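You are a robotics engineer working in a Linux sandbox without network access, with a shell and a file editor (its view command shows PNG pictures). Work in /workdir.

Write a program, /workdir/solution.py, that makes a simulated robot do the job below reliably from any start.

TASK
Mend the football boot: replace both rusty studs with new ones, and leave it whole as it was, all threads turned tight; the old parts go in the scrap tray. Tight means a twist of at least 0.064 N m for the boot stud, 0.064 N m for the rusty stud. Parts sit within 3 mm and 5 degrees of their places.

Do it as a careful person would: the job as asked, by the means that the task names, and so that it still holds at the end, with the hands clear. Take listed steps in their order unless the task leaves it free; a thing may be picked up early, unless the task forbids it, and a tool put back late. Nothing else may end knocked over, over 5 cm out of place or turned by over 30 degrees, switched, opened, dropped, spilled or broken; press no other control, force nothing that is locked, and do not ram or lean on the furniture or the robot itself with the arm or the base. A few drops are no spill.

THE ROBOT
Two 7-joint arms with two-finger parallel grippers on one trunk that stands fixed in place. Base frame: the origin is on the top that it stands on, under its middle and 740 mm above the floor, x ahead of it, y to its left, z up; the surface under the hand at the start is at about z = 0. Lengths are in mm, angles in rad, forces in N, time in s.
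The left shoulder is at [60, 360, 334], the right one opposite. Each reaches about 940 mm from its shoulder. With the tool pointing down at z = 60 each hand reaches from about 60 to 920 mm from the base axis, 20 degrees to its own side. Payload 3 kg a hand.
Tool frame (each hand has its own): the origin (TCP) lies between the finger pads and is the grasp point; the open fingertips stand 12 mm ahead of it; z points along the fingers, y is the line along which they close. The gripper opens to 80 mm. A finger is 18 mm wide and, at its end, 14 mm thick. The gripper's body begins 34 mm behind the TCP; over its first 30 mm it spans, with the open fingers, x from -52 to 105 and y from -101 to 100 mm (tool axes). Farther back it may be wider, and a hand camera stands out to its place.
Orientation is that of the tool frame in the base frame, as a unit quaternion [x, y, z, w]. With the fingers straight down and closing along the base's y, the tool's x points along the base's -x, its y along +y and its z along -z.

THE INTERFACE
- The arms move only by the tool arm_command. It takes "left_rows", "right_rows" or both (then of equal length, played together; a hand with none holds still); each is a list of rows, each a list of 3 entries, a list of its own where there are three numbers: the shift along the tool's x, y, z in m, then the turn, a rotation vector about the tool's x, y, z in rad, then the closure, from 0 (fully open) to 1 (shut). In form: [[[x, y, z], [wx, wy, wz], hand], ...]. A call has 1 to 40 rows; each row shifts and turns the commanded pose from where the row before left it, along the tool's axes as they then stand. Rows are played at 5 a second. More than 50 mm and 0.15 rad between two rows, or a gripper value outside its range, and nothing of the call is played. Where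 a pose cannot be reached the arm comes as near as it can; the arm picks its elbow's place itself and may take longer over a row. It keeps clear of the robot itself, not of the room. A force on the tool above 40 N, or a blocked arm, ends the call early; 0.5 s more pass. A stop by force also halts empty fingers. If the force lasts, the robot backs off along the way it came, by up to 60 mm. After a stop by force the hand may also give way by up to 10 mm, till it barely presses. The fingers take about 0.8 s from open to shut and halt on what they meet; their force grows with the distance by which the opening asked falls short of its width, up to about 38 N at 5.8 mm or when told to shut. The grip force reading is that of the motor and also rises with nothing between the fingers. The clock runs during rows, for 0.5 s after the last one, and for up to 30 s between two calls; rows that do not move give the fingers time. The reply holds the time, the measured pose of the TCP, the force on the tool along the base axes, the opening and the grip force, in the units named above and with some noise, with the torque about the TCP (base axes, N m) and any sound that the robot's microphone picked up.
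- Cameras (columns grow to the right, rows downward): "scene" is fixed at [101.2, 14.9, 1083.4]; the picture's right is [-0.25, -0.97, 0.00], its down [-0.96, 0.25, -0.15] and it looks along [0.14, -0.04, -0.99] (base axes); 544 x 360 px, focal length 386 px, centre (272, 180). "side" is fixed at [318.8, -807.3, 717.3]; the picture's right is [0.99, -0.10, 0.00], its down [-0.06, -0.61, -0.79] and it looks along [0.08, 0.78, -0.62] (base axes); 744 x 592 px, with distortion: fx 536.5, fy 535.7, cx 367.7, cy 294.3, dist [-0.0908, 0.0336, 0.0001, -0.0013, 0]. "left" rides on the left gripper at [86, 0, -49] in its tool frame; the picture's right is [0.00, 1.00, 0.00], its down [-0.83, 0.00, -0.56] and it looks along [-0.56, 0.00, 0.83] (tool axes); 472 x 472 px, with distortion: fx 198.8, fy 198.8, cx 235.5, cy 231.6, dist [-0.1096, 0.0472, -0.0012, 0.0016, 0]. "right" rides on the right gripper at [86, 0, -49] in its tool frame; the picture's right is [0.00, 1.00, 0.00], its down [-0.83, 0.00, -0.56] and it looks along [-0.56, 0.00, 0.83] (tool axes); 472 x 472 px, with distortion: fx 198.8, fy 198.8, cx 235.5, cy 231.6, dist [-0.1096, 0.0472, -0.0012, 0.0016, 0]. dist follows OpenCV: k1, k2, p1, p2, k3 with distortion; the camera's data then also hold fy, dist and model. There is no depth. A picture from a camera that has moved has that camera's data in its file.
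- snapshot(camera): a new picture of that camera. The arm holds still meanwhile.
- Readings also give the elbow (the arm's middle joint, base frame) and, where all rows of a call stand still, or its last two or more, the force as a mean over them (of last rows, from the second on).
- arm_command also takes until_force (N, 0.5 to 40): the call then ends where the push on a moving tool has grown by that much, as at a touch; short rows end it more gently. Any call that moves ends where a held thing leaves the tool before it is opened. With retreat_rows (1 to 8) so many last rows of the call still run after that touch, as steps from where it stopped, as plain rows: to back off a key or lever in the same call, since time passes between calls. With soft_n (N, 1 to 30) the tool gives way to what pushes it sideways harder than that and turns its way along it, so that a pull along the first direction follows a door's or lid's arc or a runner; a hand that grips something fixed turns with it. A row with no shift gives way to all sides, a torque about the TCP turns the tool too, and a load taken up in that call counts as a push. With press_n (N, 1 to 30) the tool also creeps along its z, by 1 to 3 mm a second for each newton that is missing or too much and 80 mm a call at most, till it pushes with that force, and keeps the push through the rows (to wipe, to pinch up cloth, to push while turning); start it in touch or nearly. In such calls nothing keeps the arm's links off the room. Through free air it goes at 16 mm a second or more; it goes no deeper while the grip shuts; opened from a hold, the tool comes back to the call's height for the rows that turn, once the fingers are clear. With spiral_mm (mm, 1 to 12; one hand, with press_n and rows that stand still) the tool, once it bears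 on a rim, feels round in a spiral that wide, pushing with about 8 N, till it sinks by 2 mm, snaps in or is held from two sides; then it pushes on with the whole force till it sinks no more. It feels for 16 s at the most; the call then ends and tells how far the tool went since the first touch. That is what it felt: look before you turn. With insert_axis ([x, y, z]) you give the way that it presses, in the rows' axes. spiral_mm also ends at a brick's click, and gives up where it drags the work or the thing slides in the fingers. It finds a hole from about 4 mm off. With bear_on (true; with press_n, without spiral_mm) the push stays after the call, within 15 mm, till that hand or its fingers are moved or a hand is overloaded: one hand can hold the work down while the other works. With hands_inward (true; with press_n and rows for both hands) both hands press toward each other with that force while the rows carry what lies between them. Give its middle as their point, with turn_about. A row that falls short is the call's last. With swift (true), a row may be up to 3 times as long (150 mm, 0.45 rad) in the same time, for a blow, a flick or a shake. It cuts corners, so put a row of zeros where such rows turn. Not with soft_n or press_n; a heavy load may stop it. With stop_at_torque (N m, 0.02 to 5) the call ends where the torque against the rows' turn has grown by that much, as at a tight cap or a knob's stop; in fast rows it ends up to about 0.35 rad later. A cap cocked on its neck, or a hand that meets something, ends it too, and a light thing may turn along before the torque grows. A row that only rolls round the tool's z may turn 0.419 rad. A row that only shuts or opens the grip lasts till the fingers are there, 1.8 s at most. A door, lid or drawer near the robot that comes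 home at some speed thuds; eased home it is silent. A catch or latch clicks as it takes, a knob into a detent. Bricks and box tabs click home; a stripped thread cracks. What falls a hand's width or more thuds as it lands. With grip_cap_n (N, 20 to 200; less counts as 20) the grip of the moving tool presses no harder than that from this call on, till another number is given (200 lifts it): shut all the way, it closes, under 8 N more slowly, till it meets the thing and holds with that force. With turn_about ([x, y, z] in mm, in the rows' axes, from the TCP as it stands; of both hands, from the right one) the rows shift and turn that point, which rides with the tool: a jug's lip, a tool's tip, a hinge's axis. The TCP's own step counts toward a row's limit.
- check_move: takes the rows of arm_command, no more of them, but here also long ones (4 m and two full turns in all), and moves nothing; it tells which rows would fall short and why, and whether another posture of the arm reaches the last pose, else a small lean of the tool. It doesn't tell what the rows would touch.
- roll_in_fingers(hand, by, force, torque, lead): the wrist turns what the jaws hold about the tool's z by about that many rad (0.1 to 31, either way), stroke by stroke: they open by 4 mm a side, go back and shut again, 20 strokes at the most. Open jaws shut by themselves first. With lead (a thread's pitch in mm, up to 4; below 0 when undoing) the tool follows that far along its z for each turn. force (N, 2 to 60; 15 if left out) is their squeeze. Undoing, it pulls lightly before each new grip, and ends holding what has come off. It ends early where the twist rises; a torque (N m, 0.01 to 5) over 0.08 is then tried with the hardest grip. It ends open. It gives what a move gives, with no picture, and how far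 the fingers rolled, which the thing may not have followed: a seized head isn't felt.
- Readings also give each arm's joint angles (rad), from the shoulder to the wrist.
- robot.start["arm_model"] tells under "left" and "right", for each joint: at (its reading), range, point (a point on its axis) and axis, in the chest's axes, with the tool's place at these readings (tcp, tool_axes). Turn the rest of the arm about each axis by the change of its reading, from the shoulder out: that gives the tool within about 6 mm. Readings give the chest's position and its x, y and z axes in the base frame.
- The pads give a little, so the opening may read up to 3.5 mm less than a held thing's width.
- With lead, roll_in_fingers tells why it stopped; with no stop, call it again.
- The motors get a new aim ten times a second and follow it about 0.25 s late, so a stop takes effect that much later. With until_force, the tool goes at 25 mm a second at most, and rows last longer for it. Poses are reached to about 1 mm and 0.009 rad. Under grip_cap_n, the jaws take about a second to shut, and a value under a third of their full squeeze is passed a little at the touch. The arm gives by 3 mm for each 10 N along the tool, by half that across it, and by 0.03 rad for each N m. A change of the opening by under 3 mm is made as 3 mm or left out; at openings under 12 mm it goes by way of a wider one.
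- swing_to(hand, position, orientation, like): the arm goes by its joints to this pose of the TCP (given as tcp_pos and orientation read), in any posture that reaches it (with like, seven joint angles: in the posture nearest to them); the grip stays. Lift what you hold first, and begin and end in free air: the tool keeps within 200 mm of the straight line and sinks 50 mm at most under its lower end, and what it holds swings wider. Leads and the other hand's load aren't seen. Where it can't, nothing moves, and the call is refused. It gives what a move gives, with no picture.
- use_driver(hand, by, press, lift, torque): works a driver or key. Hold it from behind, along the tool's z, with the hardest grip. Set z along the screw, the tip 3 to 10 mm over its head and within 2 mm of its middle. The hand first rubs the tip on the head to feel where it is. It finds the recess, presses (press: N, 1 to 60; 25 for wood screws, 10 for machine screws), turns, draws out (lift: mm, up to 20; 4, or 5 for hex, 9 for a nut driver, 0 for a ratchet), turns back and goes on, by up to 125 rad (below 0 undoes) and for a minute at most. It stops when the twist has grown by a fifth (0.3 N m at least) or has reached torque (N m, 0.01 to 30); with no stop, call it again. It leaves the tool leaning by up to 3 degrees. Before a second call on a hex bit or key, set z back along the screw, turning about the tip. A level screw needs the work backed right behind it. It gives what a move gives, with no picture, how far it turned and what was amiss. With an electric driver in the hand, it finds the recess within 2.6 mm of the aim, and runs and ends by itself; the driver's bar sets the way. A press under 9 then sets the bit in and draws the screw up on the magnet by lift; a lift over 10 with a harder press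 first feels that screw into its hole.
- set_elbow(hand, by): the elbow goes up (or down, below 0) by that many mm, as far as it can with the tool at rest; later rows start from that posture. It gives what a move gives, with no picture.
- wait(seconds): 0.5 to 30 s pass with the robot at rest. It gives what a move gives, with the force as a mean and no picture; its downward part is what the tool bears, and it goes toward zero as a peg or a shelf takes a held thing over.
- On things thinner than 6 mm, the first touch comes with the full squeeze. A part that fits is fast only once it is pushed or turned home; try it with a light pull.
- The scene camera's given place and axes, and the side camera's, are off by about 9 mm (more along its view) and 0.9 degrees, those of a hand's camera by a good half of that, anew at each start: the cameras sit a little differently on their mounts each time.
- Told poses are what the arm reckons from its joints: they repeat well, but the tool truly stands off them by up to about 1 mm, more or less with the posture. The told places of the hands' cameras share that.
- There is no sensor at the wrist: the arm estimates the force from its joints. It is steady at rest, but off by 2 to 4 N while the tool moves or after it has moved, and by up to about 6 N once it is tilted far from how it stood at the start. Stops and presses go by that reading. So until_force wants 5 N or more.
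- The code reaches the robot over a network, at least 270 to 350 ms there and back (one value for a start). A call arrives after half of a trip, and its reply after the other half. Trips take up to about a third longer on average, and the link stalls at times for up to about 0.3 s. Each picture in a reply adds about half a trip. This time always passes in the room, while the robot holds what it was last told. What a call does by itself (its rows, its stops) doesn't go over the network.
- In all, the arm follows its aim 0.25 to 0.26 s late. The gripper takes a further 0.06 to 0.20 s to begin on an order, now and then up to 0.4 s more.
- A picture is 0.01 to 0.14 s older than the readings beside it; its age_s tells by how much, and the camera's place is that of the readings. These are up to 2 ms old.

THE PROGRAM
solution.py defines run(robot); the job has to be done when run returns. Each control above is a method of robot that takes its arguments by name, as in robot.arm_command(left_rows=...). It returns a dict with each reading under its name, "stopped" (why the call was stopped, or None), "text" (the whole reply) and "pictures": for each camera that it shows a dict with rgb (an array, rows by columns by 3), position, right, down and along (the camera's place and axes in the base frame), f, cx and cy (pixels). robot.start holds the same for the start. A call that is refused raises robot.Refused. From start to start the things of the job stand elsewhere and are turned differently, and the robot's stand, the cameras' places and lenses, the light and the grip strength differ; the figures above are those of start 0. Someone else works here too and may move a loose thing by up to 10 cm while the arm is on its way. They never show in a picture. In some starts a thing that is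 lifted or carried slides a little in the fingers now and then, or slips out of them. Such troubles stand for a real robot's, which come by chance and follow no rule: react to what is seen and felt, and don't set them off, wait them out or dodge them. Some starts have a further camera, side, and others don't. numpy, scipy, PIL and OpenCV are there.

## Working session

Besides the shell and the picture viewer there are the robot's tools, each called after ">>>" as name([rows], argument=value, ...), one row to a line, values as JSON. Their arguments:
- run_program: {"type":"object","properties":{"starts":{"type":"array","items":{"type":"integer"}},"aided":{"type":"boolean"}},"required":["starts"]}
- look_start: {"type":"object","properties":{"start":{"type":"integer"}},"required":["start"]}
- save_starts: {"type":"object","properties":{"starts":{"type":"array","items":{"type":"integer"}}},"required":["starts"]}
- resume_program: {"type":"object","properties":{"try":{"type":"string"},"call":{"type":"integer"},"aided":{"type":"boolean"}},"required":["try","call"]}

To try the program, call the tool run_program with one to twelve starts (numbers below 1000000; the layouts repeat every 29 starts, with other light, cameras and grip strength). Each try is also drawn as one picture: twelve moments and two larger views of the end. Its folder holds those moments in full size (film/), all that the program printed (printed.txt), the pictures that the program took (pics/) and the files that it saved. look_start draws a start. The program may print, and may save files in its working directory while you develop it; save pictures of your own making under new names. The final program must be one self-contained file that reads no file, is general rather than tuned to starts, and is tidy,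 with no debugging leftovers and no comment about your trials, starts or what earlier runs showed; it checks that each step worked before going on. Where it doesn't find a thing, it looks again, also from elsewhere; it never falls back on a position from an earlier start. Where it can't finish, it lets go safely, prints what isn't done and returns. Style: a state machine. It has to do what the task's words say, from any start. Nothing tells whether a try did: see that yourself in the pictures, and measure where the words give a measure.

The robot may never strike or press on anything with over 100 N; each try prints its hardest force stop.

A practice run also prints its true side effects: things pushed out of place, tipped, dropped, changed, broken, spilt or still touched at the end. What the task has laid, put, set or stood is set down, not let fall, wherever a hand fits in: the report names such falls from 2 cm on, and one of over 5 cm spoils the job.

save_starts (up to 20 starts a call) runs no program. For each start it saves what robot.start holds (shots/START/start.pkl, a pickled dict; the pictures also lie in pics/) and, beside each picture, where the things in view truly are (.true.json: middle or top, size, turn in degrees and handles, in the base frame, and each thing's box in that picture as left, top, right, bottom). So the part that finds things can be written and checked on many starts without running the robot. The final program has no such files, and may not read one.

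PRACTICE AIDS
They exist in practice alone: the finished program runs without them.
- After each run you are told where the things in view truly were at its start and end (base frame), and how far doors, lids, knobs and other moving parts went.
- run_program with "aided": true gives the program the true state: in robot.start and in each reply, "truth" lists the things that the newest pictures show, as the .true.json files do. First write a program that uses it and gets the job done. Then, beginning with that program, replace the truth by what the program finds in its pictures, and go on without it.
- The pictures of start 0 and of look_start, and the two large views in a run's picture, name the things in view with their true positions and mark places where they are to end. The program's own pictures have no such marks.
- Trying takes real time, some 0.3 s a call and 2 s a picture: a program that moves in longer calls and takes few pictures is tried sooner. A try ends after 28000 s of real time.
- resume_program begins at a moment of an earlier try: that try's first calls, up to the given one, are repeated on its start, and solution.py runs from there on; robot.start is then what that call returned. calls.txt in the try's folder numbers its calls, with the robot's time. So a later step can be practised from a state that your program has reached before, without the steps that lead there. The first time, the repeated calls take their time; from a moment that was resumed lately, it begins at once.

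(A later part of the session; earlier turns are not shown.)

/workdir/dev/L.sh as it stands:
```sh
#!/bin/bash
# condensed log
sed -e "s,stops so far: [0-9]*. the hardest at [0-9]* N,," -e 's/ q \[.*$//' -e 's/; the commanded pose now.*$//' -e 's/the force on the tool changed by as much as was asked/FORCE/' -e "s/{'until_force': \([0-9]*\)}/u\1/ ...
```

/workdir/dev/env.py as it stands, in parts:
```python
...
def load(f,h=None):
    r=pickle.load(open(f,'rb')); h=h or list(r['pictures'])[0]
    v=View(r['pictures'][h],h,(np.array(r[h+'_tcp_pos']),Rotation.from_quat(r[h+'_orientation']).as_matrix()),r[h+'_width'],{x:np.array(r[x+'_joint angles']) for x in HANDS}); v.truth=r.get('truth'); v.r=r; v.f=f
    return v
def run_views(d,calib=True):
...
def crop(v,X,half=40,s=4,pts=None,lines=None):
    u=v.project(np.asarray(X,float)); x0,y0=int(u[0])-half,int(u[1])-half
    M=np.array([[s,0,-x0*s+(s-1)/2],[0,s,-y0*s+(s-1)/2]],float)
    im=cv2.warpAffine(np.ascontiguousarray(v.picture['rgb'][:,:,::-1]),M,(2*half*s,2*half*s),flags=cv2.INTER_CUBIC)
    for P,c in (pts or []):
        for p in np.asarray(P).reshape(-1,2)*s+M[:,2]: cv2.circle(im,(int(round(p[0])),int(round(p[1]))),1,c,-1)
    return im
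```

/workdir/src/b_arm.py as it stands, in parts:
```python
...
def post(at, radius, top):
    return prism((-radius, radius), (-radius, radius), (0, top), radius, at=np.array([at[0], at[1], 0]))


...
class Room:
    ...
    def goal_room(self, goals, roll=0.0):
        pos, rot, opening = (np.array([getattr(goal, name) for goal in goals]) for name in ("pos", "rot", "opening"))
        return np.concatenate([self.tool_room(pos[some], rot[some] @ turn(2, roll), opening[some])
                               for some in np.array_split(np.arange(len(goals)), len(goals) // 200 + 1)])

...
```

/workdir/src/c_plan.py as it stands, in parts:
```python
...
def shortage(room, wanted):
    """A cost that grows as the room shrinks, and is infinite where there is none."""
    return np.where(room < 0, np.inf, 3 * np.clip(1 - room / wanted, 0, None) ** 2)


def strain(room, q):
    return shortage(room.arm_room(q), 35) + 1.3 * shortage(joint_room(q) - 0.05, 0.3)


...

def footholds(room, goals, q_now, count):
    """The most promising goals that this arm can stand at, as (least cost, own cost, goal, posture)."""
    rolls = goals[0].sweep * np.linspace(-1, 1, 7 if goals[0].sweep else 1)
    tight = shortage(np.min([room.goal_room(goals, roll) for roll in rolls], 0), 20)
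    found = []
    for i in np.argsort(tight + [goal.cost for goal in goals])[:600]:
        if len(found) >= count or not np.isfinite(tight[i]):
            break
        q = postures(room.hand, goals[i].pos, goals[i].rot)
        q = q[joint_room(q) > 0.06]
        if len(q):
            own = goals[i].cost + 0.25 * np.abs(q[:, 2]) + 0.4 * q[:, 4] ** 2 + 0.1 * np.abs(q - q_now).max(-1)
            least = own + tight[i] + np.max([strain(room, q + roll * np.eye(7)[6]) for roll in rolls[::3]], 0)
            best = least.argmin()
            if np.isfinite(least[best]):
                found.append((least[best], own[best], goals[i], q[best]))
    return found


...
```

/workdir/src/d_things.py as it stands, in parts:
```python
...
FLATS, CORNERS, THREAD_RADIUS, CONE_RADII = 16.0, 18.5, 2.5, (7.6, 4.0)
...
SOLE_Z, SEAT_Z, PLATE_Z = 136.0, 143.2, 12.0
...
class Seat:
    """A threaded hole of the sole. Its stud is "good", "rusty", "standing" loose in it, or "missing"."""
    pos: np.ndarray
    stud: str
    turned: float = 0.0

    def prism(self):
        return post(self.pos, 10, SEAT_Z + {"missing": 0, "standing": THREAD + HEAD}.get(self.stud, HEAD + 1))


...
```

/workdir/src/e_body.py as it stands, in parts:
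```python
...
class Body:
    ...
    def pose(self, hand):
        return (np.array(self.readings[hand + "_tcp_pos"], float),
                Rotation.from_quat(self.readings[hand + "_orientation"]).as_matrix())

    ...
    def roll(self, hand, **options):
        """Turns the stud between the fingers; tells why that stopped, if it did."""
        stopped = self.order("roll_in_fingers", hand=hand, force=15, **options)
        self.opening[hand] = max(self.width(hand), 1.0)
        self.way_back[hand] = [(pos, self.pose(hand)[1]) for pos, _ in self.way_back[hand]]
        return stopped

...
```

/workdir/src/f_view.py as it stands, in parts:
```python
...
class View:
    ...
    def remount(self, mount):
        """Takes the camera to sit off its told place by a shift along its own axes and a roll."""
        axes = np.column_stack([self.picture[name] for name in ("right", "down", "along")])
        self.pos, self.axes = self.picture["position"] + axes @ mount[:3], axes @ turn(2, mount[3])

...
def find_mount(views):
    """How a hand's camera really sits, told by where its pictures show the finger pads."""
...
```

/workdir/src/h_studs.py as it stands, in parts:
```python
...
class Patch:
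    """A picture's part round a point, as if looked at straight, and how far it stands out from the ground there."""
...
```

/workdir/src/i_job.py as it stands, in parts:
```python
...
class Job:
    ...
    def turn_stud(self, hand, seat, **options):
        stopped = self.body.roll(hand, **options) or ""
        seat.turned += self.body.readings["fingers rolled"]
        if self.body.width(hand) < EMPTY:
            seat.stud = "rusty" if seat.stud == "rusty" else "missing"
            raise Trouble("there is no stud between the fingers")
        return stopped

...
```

```bash
cd /workdir && for f in runs/029*/log.txt runs/034*/log.txt; do echo $f; dev/L.sh $f 250 | grep "roll_\|  seat\|near.*t0 o26" | sed -e "s/'force': 15, //; s/ F \[[^]]*\]//; s/fingers rolled/R/; s/strokes: [0-9]*//" | cut -c1-150; done | head -150
```

```text
runs/029_start29/log.txt
  seats [('rusty', [2.6, 1.0], [278.6, -73.0, 143.2]), ('rusty', [-0.1, 0.2], [225.9, 108.2, 143.2])] spots [[339.0, -354.0, 8.0], [305.0, -393.0, 8.0
  near r #0/6 c4.1 [279. -73. 157.] y-105 t0 o26 n5
[27] t120 roll_ r  {'by': -25, 'lead': -0.4} -> [276.0, -74.1, 159.0] w 27.4  R: -15.184 
[29] t192 roll_ r  {'by': -25, 'lead': -0.4} -> [275.7, -74.6, 157.9] w 25.5  R: -16.057 
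[31] t237 roll_ r  {'by': -25, 'lead': -0.4} -> [276.1, -73.2, 162.8] w 15.4  R: -9.425  stopped: it has come off its thread and is still held
  seats [('missing', [-6.9, -1.3], [276.9, -74.2, 143.2]), ('rusty', [-0.1, 0.2], [225.9, 108.2, 143.2])] spots [[339.0, -354.0, 8.0], [305.0, -393.0,
  near r #0/3 c1.6 [201. 204.  22.] y-30 t0 o26 n11
  near r #0/6 c7.5 [226. 108. 157.] y0 t0 o26 n6
[54] t371 roll_ r  {'by': -25, 'lead': -0.4} -> [226.2, 107.9, 158.4] w 28.3  R: -17.104 
[56] t442 roll_ r  {'by': -25, 'lead': -0.4} -> [225.6, 108.1, 157.7] w 25.3  R: -16.406 
[58] t474 roll_ r  {'by': -25, 'lead': -0.4} -> [226.1, 108.0, 162.7] w 15.4  R: -6.283  stopped: it has come off its thread and is still held
  seats [('missing', [0.9, -56.2], [276.9, -74.2, 143.2]), ('missing', [-39.3, -0.1], [226.7, 107.9, 143.2])] spots [[339.0, -354.0, 8.0], [305.0, -39
  near r #0/6 c4.9 [225. 223.  22.] y-30 t0 o26 n11
  near r #0/6 c5.0 [277. -74. 159.] y-120 t0 o26 n5
[110] t613 roll_ r  {'by': -4, 'lead': -0.4} -> [277.2, -72.9, 160.8] w 27.7  R: -3.997 
[112] t639 roll_ r  {'by': -4, 'lead': -0.4} -> [274.8, -75.2, 164.8] w 15.2  R: -3.997  stopped: it has come off its thread and is still held
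  seats [('missing', [-1.1, -0.2], [276.9, -74.2, 143.2]), ('missing', [-39.3, -0.1], [226.7, 107.9, 143.2])] spots [[259.0, 241.0, 8.0], [604.0, -140
  near r #0/3 c2.8 [227. 108. 160.] y0 t0 o26 n5
[129] t736 roll_ r  {'by': 25, 'lead': 0.8, 'torque': 0.14} -> [226.0, 108.0, 157.4] w 28.3  R: 19.373 
[130] t813 roll_ r  {'by': 25, 'lead': 0.8, 'torque': 0.14} -> [226.1, 108.0, 155.6] w 28.1  R: 17.837  stopped: the twist at the wrist rose to the to
[131] t824 roll_ r  {'by': 25, 'lead': 0.8, 'torque': 0.14} -> [226.1, 108.1, 155.5] w 28.1  R: 0.017  stopped: the twist at the wrist rose to the tor
  near l #0/3 c0.9 [277. -74. 160.] y75 t0 o26 n5
[160] t954 roll_ l  {'by': 25, 'lead': 0.8, 'torque': 0.14} -> [275.9, -74.2, 157.9] w 28.3  R: 18.326 
[161] t1014 roll_ l  {'by': 25, 'lead': 0.8, 'torque': 0.14} -> [275.8, -74.1, 157.2] w 27.7  R: 16.406 
[162] t1038 roll_ l  {'by': 25, 'lead': 0.8, 'torque': 0.14} -> [275.7, -74.0, 157.0] w 26.4  R: 2.356  stopped: the twist at the wrist rose to the to
[163] t1050 roll_ l  {'by': 25, 'lead': 0.8, 'torque': 0.14} -> [275.8, -74.0, 156.9] w 25.5  R: 0.0  stopped: the twist at the wrist rose to the torq
runs/029_start47/log.txt
  seats [('rusty', [0.5, -0.9], [276.5, -74.9, 143.2]), ('rusty', [0.5, -0.9], [226.5, 107.1, 143.2])] spots [[356.0, -200.0, 8.0], [342.0, -50.0, 8.0
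  near l #0/3 c2.5 [277. -75. 157.] y75 t0 o26 n6
[27] t115 roll_ l  {'by': -25, 'lead': -0.4} -> [275.9, -73.8, 157.2] w 27.4  R: -15.01 
[29] t186 roll_ l  {'by': -25, 'lead': -0.4} -> [275.9, -73.9, 158.4] w 25.3  R: -15.708 
[31] t231 roll_ l  {'by': -25, 'lead': -0.4} -> [275.1, -74.3, 163.3] w 15.4  R: -9.25  stopped: it has come off its thread and is still held
  seats [('missing', [0.4, -56.0], [276.4, -74.0, 143.2]), ('rusty', [0.5, -0.9], [226.5, 107.1, 143.2])] spots [[356.0, -200.0, 8.0], [342.0, -50.0, 
  near l #0/3 c0.9 [413. 302.  22.] y-150 t0 o26 n5
  near r #0/6 c5.4 [226. 107. 157.] y0 t0 o26 n6
[56] t359 roll_ r  {'by': -25, 'lead': -0.4} -> [225.9, 108.1, 160.5] w 28.0  R: -17.104 
[58] t432 roll_ r  {'by': -25, 'lead': -0.4} -> [225.7, 108.0, 159.8] w 25.3  R: -16.406 
[60] t464 roll_ r  {'by': -25, 'lead': -0.4} -> [225.6, 107.7, 163.5] w 15.4  R: -6.283  stopped: it has come off its thread and is still held
  seats [('missing', [0.4, -56.0], [276.4, -74.0, 143.2]), ('missing', [-40.6, 0.6], [225.4, 108.6, 143.2])] spots [[356.0, -200.0, 8.0], [342.0, -50.
  near r #0/3 c2.9 [399. 326.  22.] y-60 t0 o26 n6
  near r #0/6 c4.6 [276. -74. 159.] y-120 t0 o26 n5
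[109] t592 roll_ r  {'by': -4, 'lead': -0.4} -> [275.6, -74.5, 165.1] w 15.0  R: -2.985  stopped: it has come off its thread and is still held
  seats [('missing', [0.4, -1.0], [276.4, -74.0, 143.2]), ('missing', [-40.6, 0.6], [225.4, 108.6, 143.2])] spots [[788.0, 245.0, 8.0], [296.0, 117.0,
  near r #0/3 c2.3 [225. 109. 160.] y15 t0 o26 n5
[126] t691 roll_ r  {'by': 25, 'lead': 0.8, 'torque': 0.14} -> [225.9, 107.9, 157.0] w 27.4  R: 19.548 
[127] t751 roll_ r  {'by': 25, 'lead': 0.8, 'torque': 0.14} -> [225.9, 107.9, 155.1] w 25.3  R: 15.708 
[128] t774 roll_ r  {'by': 25, 'lead': 0.8, 'torque': 0.14} -> [225.8, 108.2, 155.4] w 25.4  R: 1.937  stopped: the twist at the wrist rose to the tor
[129] t789 roll_ r  {'by': 25, 'lead': 0.8, 'torque': 0.14} -> [225.8, 108.0, 155.2] w 25.8  R: 1.1  stopped: the twist at the wrist rose to the torqu
[130] t801 roll_ r  {'by': 25, 'lead': 0.8, 'torque': 0.14} -> [225.5, 107.9, 155.2] w 25.8  R: 0.017  stopped: the twist at the wrist rose to the tor
  near l #0/3 c0.8 [276. -74. 160.] y75 t0 o26 n5
[160] t942 roll_ l  {'by': 25, 'lead': 0.8, 'torque': 0.14} -> [275.7, -74.0, 157.8] w 28.5  R: 18.326 
[161] t1012 roll_ l  {'by': 25, 'lead': 0.8, 'torque': 0.14} -> [275.9, -73.6, 156.3] w 28.5  R: 19.548 
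[162] t1032 roll_ l  {'by': 25, 'lead': 0.8, 'torque': 0.14} -> [276.1, -73.4, 155.8] w 25.4  R: 0.314  stopped: the twist at the wrist rose to the to
runs/034_start30/log.txt
  seats [('rusty', [223.4, -24.1, 143.2]), ('rusty', [173.7, 158.0, 143.2])] spots [[147.0, -182.0, 8.0], [112.0, -66.0, 8.0], [319.0, 322.0, 8.0], [3
  near r #0/3 c3.7 [223. -24. 157.] y-60 t0 o26 n5
[27] t117 roll_ r  {'by': -25, 'lead': -0.4} -> [225.9, -24.0, 158.2] w 28.3  R: -15.01 
[29] t189 roll_ r  {'by': -25, 'lead': -0.4} -> [225.9, -24.1, 159.3] w 25.2  R: -15.533 
[31] t233 roll_ r  {'by': -25, 'lead': -0.4} -> [225.9, -24.0, 164.1] w 15.4  R: -9.425  stopped: it has come off its thread and is still held
  seat missing [226.7 -23.8 143.2] turned -40.0
  near r #0/3 c1.6 [264. 345.  22.] y30 t0 o26 n6
  near r #0/6 c6.9 [174. 158. 157.] y0 t0 o26 n13
[56] t365 roll_ r  {'by': -25, 'lead': -0.4} -> [176.2, 158.3, 158.4] w 28.3  R: -17.279 
[58] t439 roll_ r  {'by': -25, 'lead': -0.4} -> [175.9, 158.0, 159.7] w 25.2  R: -16.232 
[60] t470 roll_ r  {'by': -25, 'lead': -0.4} -> [176.3, 157.8, 162.2] w 15.4  R: -6.283  stopped: it has come off its thread and is still held
runs/034_start33/log.txt
  seats [('rusty', [273.1, 26.4, 143.2]), ('rusty', [220.5, 207.6, 143.2])] spots [[232.0, -206.0, 8.0], [354.0, -90.0, 8.0], [190.0, 191.0, 20.0], [4
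  near r #0/3 c2.4 [273.  26. 157.] y-105 t0 o26 n6
[27] t124 roll_ r  {'by': -25, 'lead': -0.4} -> [275.8, 25.7, 158.5] w 27.5  R: -15.551 
[29] t197 roll_ r  {'by': -25, 'lead': -0.4} -> [275.7, 25.4, 160.7] w 25.5  R: -15.708 
[31] t241 roll_ r  {'by': -25, 'lead': -0.4} -> [276.1, 26.1, 162.1] w 15.3  R: -9.425  stopped: it has come off its thread and is still held
  seat missing [277.9  26.5 143.2] turned -40.7
  near r #0/3 c0.9 [428. 335.  22.] y-90 t0 o26 n6
  near r #0/3 c3.9 [221. 208. 157.] y0 t0 o26 n6
[54] t355 roll_ r  {'by': -25, 'lead': -0.4} -> [225.9, 207.8, 158.8] w 28.6  R: -14.661 
[56] t428 roll_ r  {'by': -25, 'lead': -0.4} -> [226.0, 207.8, 159.3] w 25.5  R: -15.708 
[58] t472 roll_ r  {'by': -25, 'lead': -0.4} -> [226.5, 209.0, 162.7] w 15.3  R: -9.425  stopped: it has come off its thread and is still held
  seat missing [226.4 209.9 143.2] turned -39.8
  near r #0/3 c1.5 [419. 280.  22.] y-90 t0 o26 n6
  near r #0/6 c13.1 [278.  27. 159.] y-15 t0 o26 n6
[113] t608 roll_ r  {'by': -25, 'lead': -0.4} -> [275.9, 26.1, 164.7] w 15.3   R: -4.538  stopped: it has come off its thread and is still held
  seat missing [277.9  26.5 143.2] turned -4.5
runs/034_start36/log.txt
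  seats [('rusty', [276.9, -71.8, 143.2]), ('rusty', [223.9, 109.4, 143.2])] spots [[228.0, -265.0, 8.0], [329.0, 20.0, 8.0], [287.0, -30.0, 20.0], [2
  near r #0/6 c4.0 [277. -72. 157.] y165 t0 o26 n6
[27] t120 roll_ r  {'by': -25, 'lead': -0.4} -> [276.0, -73.0, 159.8] w 27.3  R: -16.93 
[29] t194 roll_ r  {'by': -25, 'lead': -0.4} -> [276.2, -73.4, 159.2] w 25.4  R: -15.882 
[31] t226 roll_ r  {'by': -25, 'lead': -0.4} -> [275.9, -73.1, 163.4] w 15.2  R: -6.283  stopped: it has come off its thread and is still held
  seat missing [275.5 -73.3 143.2] turned -39.1
  near r #0/3 c1.7 [209. 269.  22.] y-60 t0 o26 n11
  near r #0/6 c5.4 [224. 109. 157.] y0 t0 o26 n6
[55] t359 roll_ r  {'by': -25, 'lead': -0.4} -> [225.8, 108.3, 158.2] w 28.2  R: -17.104 
[57] t433 roll_ r  {'by': -25, 'lead': -0.4} -> [226.4, 109.0, 158.9] w 25.4  R: -16.406 
[59] t465 roll_ r  {'by': -25, 'lead': -0.4} -> [226.6, 108.9, 163.6] w 15.2  R: -6.283  stopped: it has come off its thread and is still held
  seat missing [225.8 110.5 143.2] turned -39.8
  near r #0/3 c2.1 [247. 228.  22.] y-60 t0 o26 n10
runs/034_start45/log.txt
  seats [('rusty', [221.7, 72.0, 143.2]), ('rusty', [271.9, -110.0, 143.2])] spots [[216.0, 141.0, 8.0], [282.0, 164.0, 8.0], [203.0, -119.0, 20.0], [
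  near r #0/3 c2.9 [222.  72. 157.] y-90 t0 o26 n6
[28] t120 roll_ r  {'by': -25, 'lead': -0.4} -> [223.8, 74.1, 158.3] w 25.2  R: -15.533 
[30] t192 roll_ r  {'by': -25, 'lead': -0.4} -> [223.5, 73.7, 158.4] w 25.2  R: -15.708 
[32] t236 roll_ r  {'by': -25, 'lead': -0.4} -> [223.4, 74.2, 163.1] w 15.3  R: -9.425  stopped: it has come off its thread and is still held
  seat missing [222.9  73.  143.2] turned -40.7
  near r #0/3 c1.4 [ 374. -203.   22.] y30 t0 o26 n7
runs/034_start57/log.txt
  seats [('rusty', [277.2, -74.0, 143.2]), ('rusty', [229.1, 108.5, 143.2])] spots [[383.0, -274.0, 8.0], [332.0, -35.0, 8.0], [298.0, 118.0, 20.0], [
  near r #0/3 c3.4 [277. -74. 157.] y-120 t0 o26 n5
[27] t116 roll_ r  {'by': -25, 'lead': -0.4} -> [276.1, -74.1, 157.5] w 28.4  R: -15.533 
[29] t187 roll_ r  {'by': -25, 'lead': -0.4} -> [275.9, -74.2, 158.1] w 25.4  R: -15.882 
[31] t231 roll_ r  {'by': -25, 'lead': -0.4} -> [275.5, -74.2, 162.6] w 15.5  R: -9.599  stopped: it has come off its thread and is still held
  seat missing [274.8 -74.3 143.2] turned -41.0
  near r #0/3 c1.0 [272. 276.  22.] y-60 t0 o26 n6
  near r #0/6 c4.1 [229. 109. 157.] y0 t0 o26 n6
[55] t356 roll_ r  {'by': -25, 'lead': -0.4} -> [225.9, 107.5, 160.1] w 28.1  R: -17.104 
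[57] t428 roll_ r  {'by': -25, 'lead': -0.4} -> [226.6, 107.3, 161.1] w 25.4  R: -16.406 
[59] t460 roll_ r  {'by': -25, 'lead': -0.4} -> [225.4, 107.7, 163.3] w 15.5  R: -6.283  stopped: it has come off its thread and is still held
  seat missing [225.8 106.7 143.2] turned -39.8
  near r #0/3 c1.7 [239. 321.  22.] y-30 t0 o26 n9
  near r #0/6 c4.0 [275. -74. 159.] y-120 t0 o26 n5
[342] t1166 roll_ r  {'by': -25, 'lead': -0.4} -> [275.5, -75.3, 166.6] w 15.1  R: -7.173  stopped: it has come off its thread and is still held
  seat missing [274.8 -74.3 143.2] turned -7.2
  near r #0/3 c1.8 [226. 107. 160.] y0 t0 o26 n5
[360] t1264 roll_ r  {'by': 25, 'lead': 0.8, 'torque': 0.17} -> [226.0, 107.7, 158.5] w 28.4  R: 19.373 
[361] t1323 roll_ r  {'by': 25, 'lead': 0.8, 'torque': 0.17} -> [226.2, 107.7, 155.2] w 28.4  R: 15.533 
[362] t1364 roll_ r  {'by': 25, 'lead': 0.8, 'torque': 0.17} -> [226.3, 107.5, 155.3] w 28.3  R: 3.194  stopped: the twist at the wrist rose to the to
[363] t1402 roll_ r  {'by': 25, 'lead': 0.8, 'torque': 0.17} -> [226.2, 108.1, 154.0] w 25.6  R: 3.037  stopped: the twist at the wrist rose to the to
[364] t1414 roll_ r  {'by': 25, 'lead': 0.8, 'torque': 0.17} -> [225.8, 108.0, 153.9] w 31.1  R: 0.0  stopped: the twist at the wrist rose to the torq
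  seat good [225.8 106.7 143.2] turned 41.1
runs/034_start58/log.txt
  seats [('rusty', [276.7, -72.0, 143.2]), ('rusty', [223.7, 109.1, 143.2])] spots [[334.0, -351.0, 8.0], [302.0, -391.0, 8.0], [265.0, 207.0, 8.0], [
  near r #0/6 c5.3 [277. -72. 157.] y165 t0 o26 n6
[29] t123 roll_ r  {'by': -25, 'lead': -0.4} -> [276.0, -73.9, 158.4] w 27.4  R: -16.93 
[31] t195 roll_ r  {'by': -25, 'lead': -0.4} -> [276.0, -74.0, 158.6] w 25.2  R: -15.882 
[33] t227 roll_ r  {'by': -25, 'lead': -0.4} -> [276.4, -74.1, 162.2] w 15.4  R: -6.283  stopped: it has come off its thread and is still held
  seat missing [276.  -74.2 143.2] turned -39.1
  near l #0/6 c4.8 [200. 206.  19.] y90 t0 o26 n10
  near r #0/6 c8.5 [224. 109. 157.] y0 t0 o26 n6
[149] t534 roll_ r  {'by': -25, 'lead': -0.4} -> [225.7, 107.7, 160.6] w 28.1  R: -17.104 
[151] t607 roll_ r  {'by': -25, 'lead': -0.4} -> [225.9, 108.2, 159.9] w 25.2  R: -16.406 
[153] t639 roll_ r  {'by': -25, 'lead': -0.4} -> [226.1, 108.1, 163.7] w 15.4  R: -6.283  stopped: it has come off its thread and is still held
  seat missing [225.7 109.4 143.2] turned -39.8
  near r #0/6 c5.3 [224. 224.  22.] y-30 t0 o26 n11
```

```bash
cd /workdir && rm -rf src_bak2 && cp -r src src_bak2 && python3 - <<'E'
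import re
def sub(f,a,b,n=1):
    s=open(f).read(); assert s.count(a)>=1,(f,a); assert n==0 or s.count(a)==n,(f,a,s.count(a)); open(f,'w').write(s.replace(a,b))
# soft sweep
sub('src/c_plan.py','''def footholds(room, goals, q_now, count):
    """The most promising goals that this arm can stand at, as (least cost, own cost, goal, posture)."""
    rolls = goals[0].sweep * np.linspace(-1, 1, 7 if goals[0].sweep else 1)
    tight = shortage(np.min([room.goal_room(goals, roll) for roll in rolls], 0), 20)
''','''def over_sweep(cost_at, sweep):
    """The worst cost while the hand rolls to both sides. It can make do with the inner half of the sweep."""
    shares = np.linspace(-1, 1, 9) if sweep else [0.0]
    return np.max([np.minimum(cost_at(share * sweep), np.inf if abs(share) <= 0.5 else 4.5) for share in shares], 0)


def footholds(room, goals, q_now, count):
    """The most promising goals that this arm can stand at, as (least cost, own cost, goal, posture)."""
    tight = over_sweep(lambda roll: shortage(room.goal_room(goals, roll), 20), goals[0].sweep)
''')
sub('src/c_plan.py','''np.max([strain(room, q + roll * np.eye(7)[6]) for roll in rolls[::3]], 0)''','''over_sweep(lambda roll: strain(room, q + roll * np.eye(7)[6]), goals[i].sweep)''')
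sub('src/d_things.py','''    turned: float = 0.0

    def prism(self):
        return post(self.pos, 10, SEAT_Z''','''    turned: float = 0.0
    felt: list = field(default_factory=list)       # where the fingers have found its axis

    def prism(self):
        return post(self.pos, CORNERS / 2, SEAT_Z''')
sub('src/e_body.py','''        self.way_back[hand] = [(pos, self.pose(hand)[1]) for pos, _ in self.way_back[hand]]
''','''        (here, axes), path = self.pose(hand), self.way_back[hand]
        path[:2] = [(np.append(here[:2], pos[2]), axes) for pos, _ in path[:2]]
''')
E
grep -n "amend\|way_back" src/*.py
```

```text
src/e_body.py:13:        self.way_back = {hand: [] for hand in HANDS}
src/e_body.py:54:        (here, axes), path = self.pose(hand), self.way_back[hand]
src/e_body.py:114:        path = self.way_back[hand]
src/e_body.py:124:        self.way_back[hand] = []
src/e_body.py:126:    def amend(self, hand, shift, spin=np.eye(3)):
src/e_body.py:128:        end = self.way_back[hand][0][0]
src/e_body.py:129:        for i, (pos, rot) in enumerate(self.way_back[hand][:3]):
src/e_body.py:130:            self.way_back[hand][i] = (end + shift + spin @ (pos - end), spin @ rot)
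src/e_body.py:131:        return self.way_back[hand][2::-1]
src/e_body.py:156:            self.way_back[hand] = approach.path[::-1]
src/i_job.py:185:        steps = self.body.amend(hand, shift)
src/i_job.py:219:        steps = [pose for pose in body.way_back[hand][:0:-1] if norm(pose[0] - goal.pos) < norm(here - goal.pos) + 1]
src/i_job.py:357:        body.amend(hand, off * [1, 1, 0])
src/i_job.py:410:                body.way_back[self.hand] = [(pos * [1, 1, 0], rot), (pos + 20 * UP, rot)]
src/i_job.py:411:                body.feel_along(self.hand, body.way_back[self.hand][:1], force=6)
```

```bash
cd /workdir && dev/L.sh runs/034_start36/log.txt 200 | grep "^##\|^  \|check\|REFUS\|reach\|TROU\|snap" | sed -n '28,75p' | cut -c1-150; dev/L.sh runs/034_start57/log.txt 200 | grep "^##\|^  \|check\|REFUS\|reach\|TROU\|snap" | tail -32 | cut -c1-150
```

```text
## choose call 45 t262
## unscrew call 45 t262
  near r #0/6 c5.4 [224. 109. 157.] y0 t0 o26 n6
[50] snap right
[52] snap right
[62] snap right
  held mid [0.  0.  5.5] [ 0.  0. -1.] true [ 0.  -0.6  3.9] [-0.02 -0.01 -1.  ] w 14.9
  seat missing [225.8 110.5 143.2] turned -39.8
## discard call 62 t470
  near r #0/3 c2.1 [247. 228.  22.] y-60 t0 o26 n10
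[67] snap right
[68] snap right
  before lowering: held mid [0.  0.  5.5] [ 0.  0. -1.] true [ 0.9 -0.5  3.1] [-0.12 -0.07 -0.99] w 14.9
## choose call 73 t500
## pick call 73 t500
  near l #0/3 c0.2 [ 271. -290.   63.] y150 t30 o30 n2
[81] snap left
  fit 0.00 [ 228. -265.    8.] ax [1. 0. 0.]  err [-12.3 -88.    0. ] tool [-28.8 -82.4 -16.9] ang 68
  fit 0.68 [ 238. -176.    8.] ax [-0.3  1.   0. ]  err [-1.6  1.4  0. ] tool [1.8 0.4 1. ] ang 4
  near r #0/3 c0.2 [373.  45.  63.] y-150 t30 o30 n3
[90] snap right
  fit 0.90 [332.  22.   8.] ax [ 0.8 -0.6  0. ]  err [-1.  0.  0.] tool [0.8 0.5 0.4] ang 1
  fit 0.13 [289. -68.   8.] ax [0.6 0.8 0. ]  err [-43.6 -90.    0. ] tool [ 71.2 -56.5  41.6] ang 89
  near l #0/9 c3.6 [ 238. -176.   16.] y-72 t-19 o30 n9
[98] snap left
  fit 0.23 [ 236. -169.    8.] ax [ 0.3 -1.   0. ]  err [-3.6  8.3  0. ] tool [-8.5  0.8  3. ] ang 6
  near l #0/3 c0.5 [ 282. -201.   63.] y150 t30 o30 n3
[104] snap left
  fit 0.88 [ 238. -176.    8.] ax [-0.4  0.9  0. ]  err [-1.7  0.8  0. ] tool [ 1.6 -0.2  0.9] ang 0
## choose call 104 t576
## pick call 104 t576
  near l #0/9 c3.9 [ 239. -177.   16.] y-71 t-20 o29 n10
[110] snap left
  fit 0.25 [ 236. -169.    8.] ax [ 0.3 -0.9  0. ]  err [-4.1  8.1  0. ] tool [-8.5  1.2  3.1] ang 3
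  near l #0/3 c0.5 [ 282. -201.   63.] y150 t30 o30 n3
[117] snap left
  fit 0.88 [ 239. -176.    8.] ax [-0.4  0.9  0. ]  err [-1.4  0.9  0. ] tool [1.5 0.1 0.9] ang 1
## choose call 117 t626
## pick call 117 t626
  near l #0/9 c3.7 [ 239. -177.   16.] y-67 t-21 o28 n10
[125] snap left
  fit 0.24 [ 234. -164.    8.] ax [-0.4  0.9  0. ]  err [-6.4 12.8  0. ] tool [-13.4   0.8   5. ] ang 4
  near l #0/3 c0.5 [ 282. -201.   63.] y150 t30 o30 n3
[132] snap left
  fit 0.88 [ 238. -176.    8.] ax [-0.4  0.9  0. ]  err [-1.6  1.   0. ] tool [1.6 0.  1. ] ang 1
## choose call 132 t675
## pick call 132 t675
  near l #0/12 c4.0 [ 237. -177.   16.] y-64 t-19 o31 n10
## pick call 669 t2175
  near r #0/6 c6.2 [334. -30.  16.] y-0 t-27 o34 n9
[677] snap right
  fit 0.43 [307. -39.   8.] ax [-0.5 -0.9  0. ]  err [-26.9  -7.9   0. ] tool [-24.    8.4  12. ] ang 12
  near l #0/3 c0.2 [376. -56.  63.] y150 t30 o30 n4
[685] snap left
  fit 0.89 [333. -31.   8.] ax [-0.6 -0.8  0. ]  err [-1.3 -0.   0. ] tool [ 1.  -0.7  0.6] ang 0
## choose call 685 t2215
## pick call 685 t2215
  near r #0/6 c6.2 [334. -30.  16.] y-0 t-27 o34 n9
[693] snap right
  fit 0.41 [308. -39.   8.] ax [-0.4 -0.9  0. ]  err [-25.7  -8.5   0. ] tool [-23.    8.6  11.4] ang 15
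  near l #0/3 c0.2 [376. -56.  63.] y150 t30 o30 n4
[701] snap left
  fit 0.90 [333. -31.   8.] ax [-0.6 -0.8  0. ]  err [-1.3  0.1  0. ] tool [ 1.  -0.6  0.6] ang 0
## choose call 701 t2257
## pick call 701 t2257
  near r #0/6 c6.2 [334. -30.  16.] y-0 t-27 o34 n9
[709] snap right
  fit 0.42 [293. -13.  12.] ax [ 0.  0. -1.]  err [-41.3  17.6   4.5] tool [-39.1 -17.2  14.6] ang 90
  near l #0/3 c0.2 [376. -56.  63.] y150 t30 o30 n4
[717] snap left
  fit 0.88 [332. -31.   8.] ax [-0.7 -0.7  0. ]  err [-1.7 -0.4  0. ] tool [ 1.1 -1.2  0.7] ang 2
## choose call 717 t2298
## pick call 717 t2298
  near r #0/6 c6.2 [334. -31.  16.] y-0 t-27 o34 n9
[725] snap right
  fit 0.42 [307. -39.   8.] ax [-0.5 -0.9  0. ]  err [-26.9  -8.2   0. ] tool [-24.    8.3  12. ] ang 10
  near l #0/3 c0.2 [376. -56.  63.] y150 t30 o30 n4
[733] snap left
  fit 0.89 [333. -31.   8.] ax [-0.6 -0.8  0. ]  err [-1.1 -0.2  0. ] tool [ 0.8 -0.7  0.4] ang 0
## choose call 733 t2338
```

```bash
cd /workdir && cat > tmp/t2.py <<'E'
exec(open('/workdir/dev/env.py').read())
out=[]
for d,n,mid in (('runs/034_start36',98,(238,-176,8)),('runs/034_start57',677,(333,-31,8))):
    V=run_views(d) if 0 else None
    V0=[load(f) for f in sorted(glob.glob(d+'/s[0-9]*.pkl'))[:6]]
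    v=load(f'{d}/s{n:03d}.pkl'); v.remount(find_mount([x for x in V0 if x.hand==v.hand])[0])
    p=Patch(v,np.array(mid,float))
    out+=[cv2.resize(v.picture['rgb'][:,:,::-1],(400,400)),crop(v,mid,50,4),cv2.resize(cv2.cvtColor((p.odd*255).astype(np.uint8),cv2.COLOR_GRAY2BGR),(400,400))]
cv2.imwrite('tmp/a.png',np.vstack([np.hstack(out[:3]),np.hstack(out[3:])]))
E
OMP_NUM_THREADS=1 python3 tmp/t2.py
```

```text
(no output)
```

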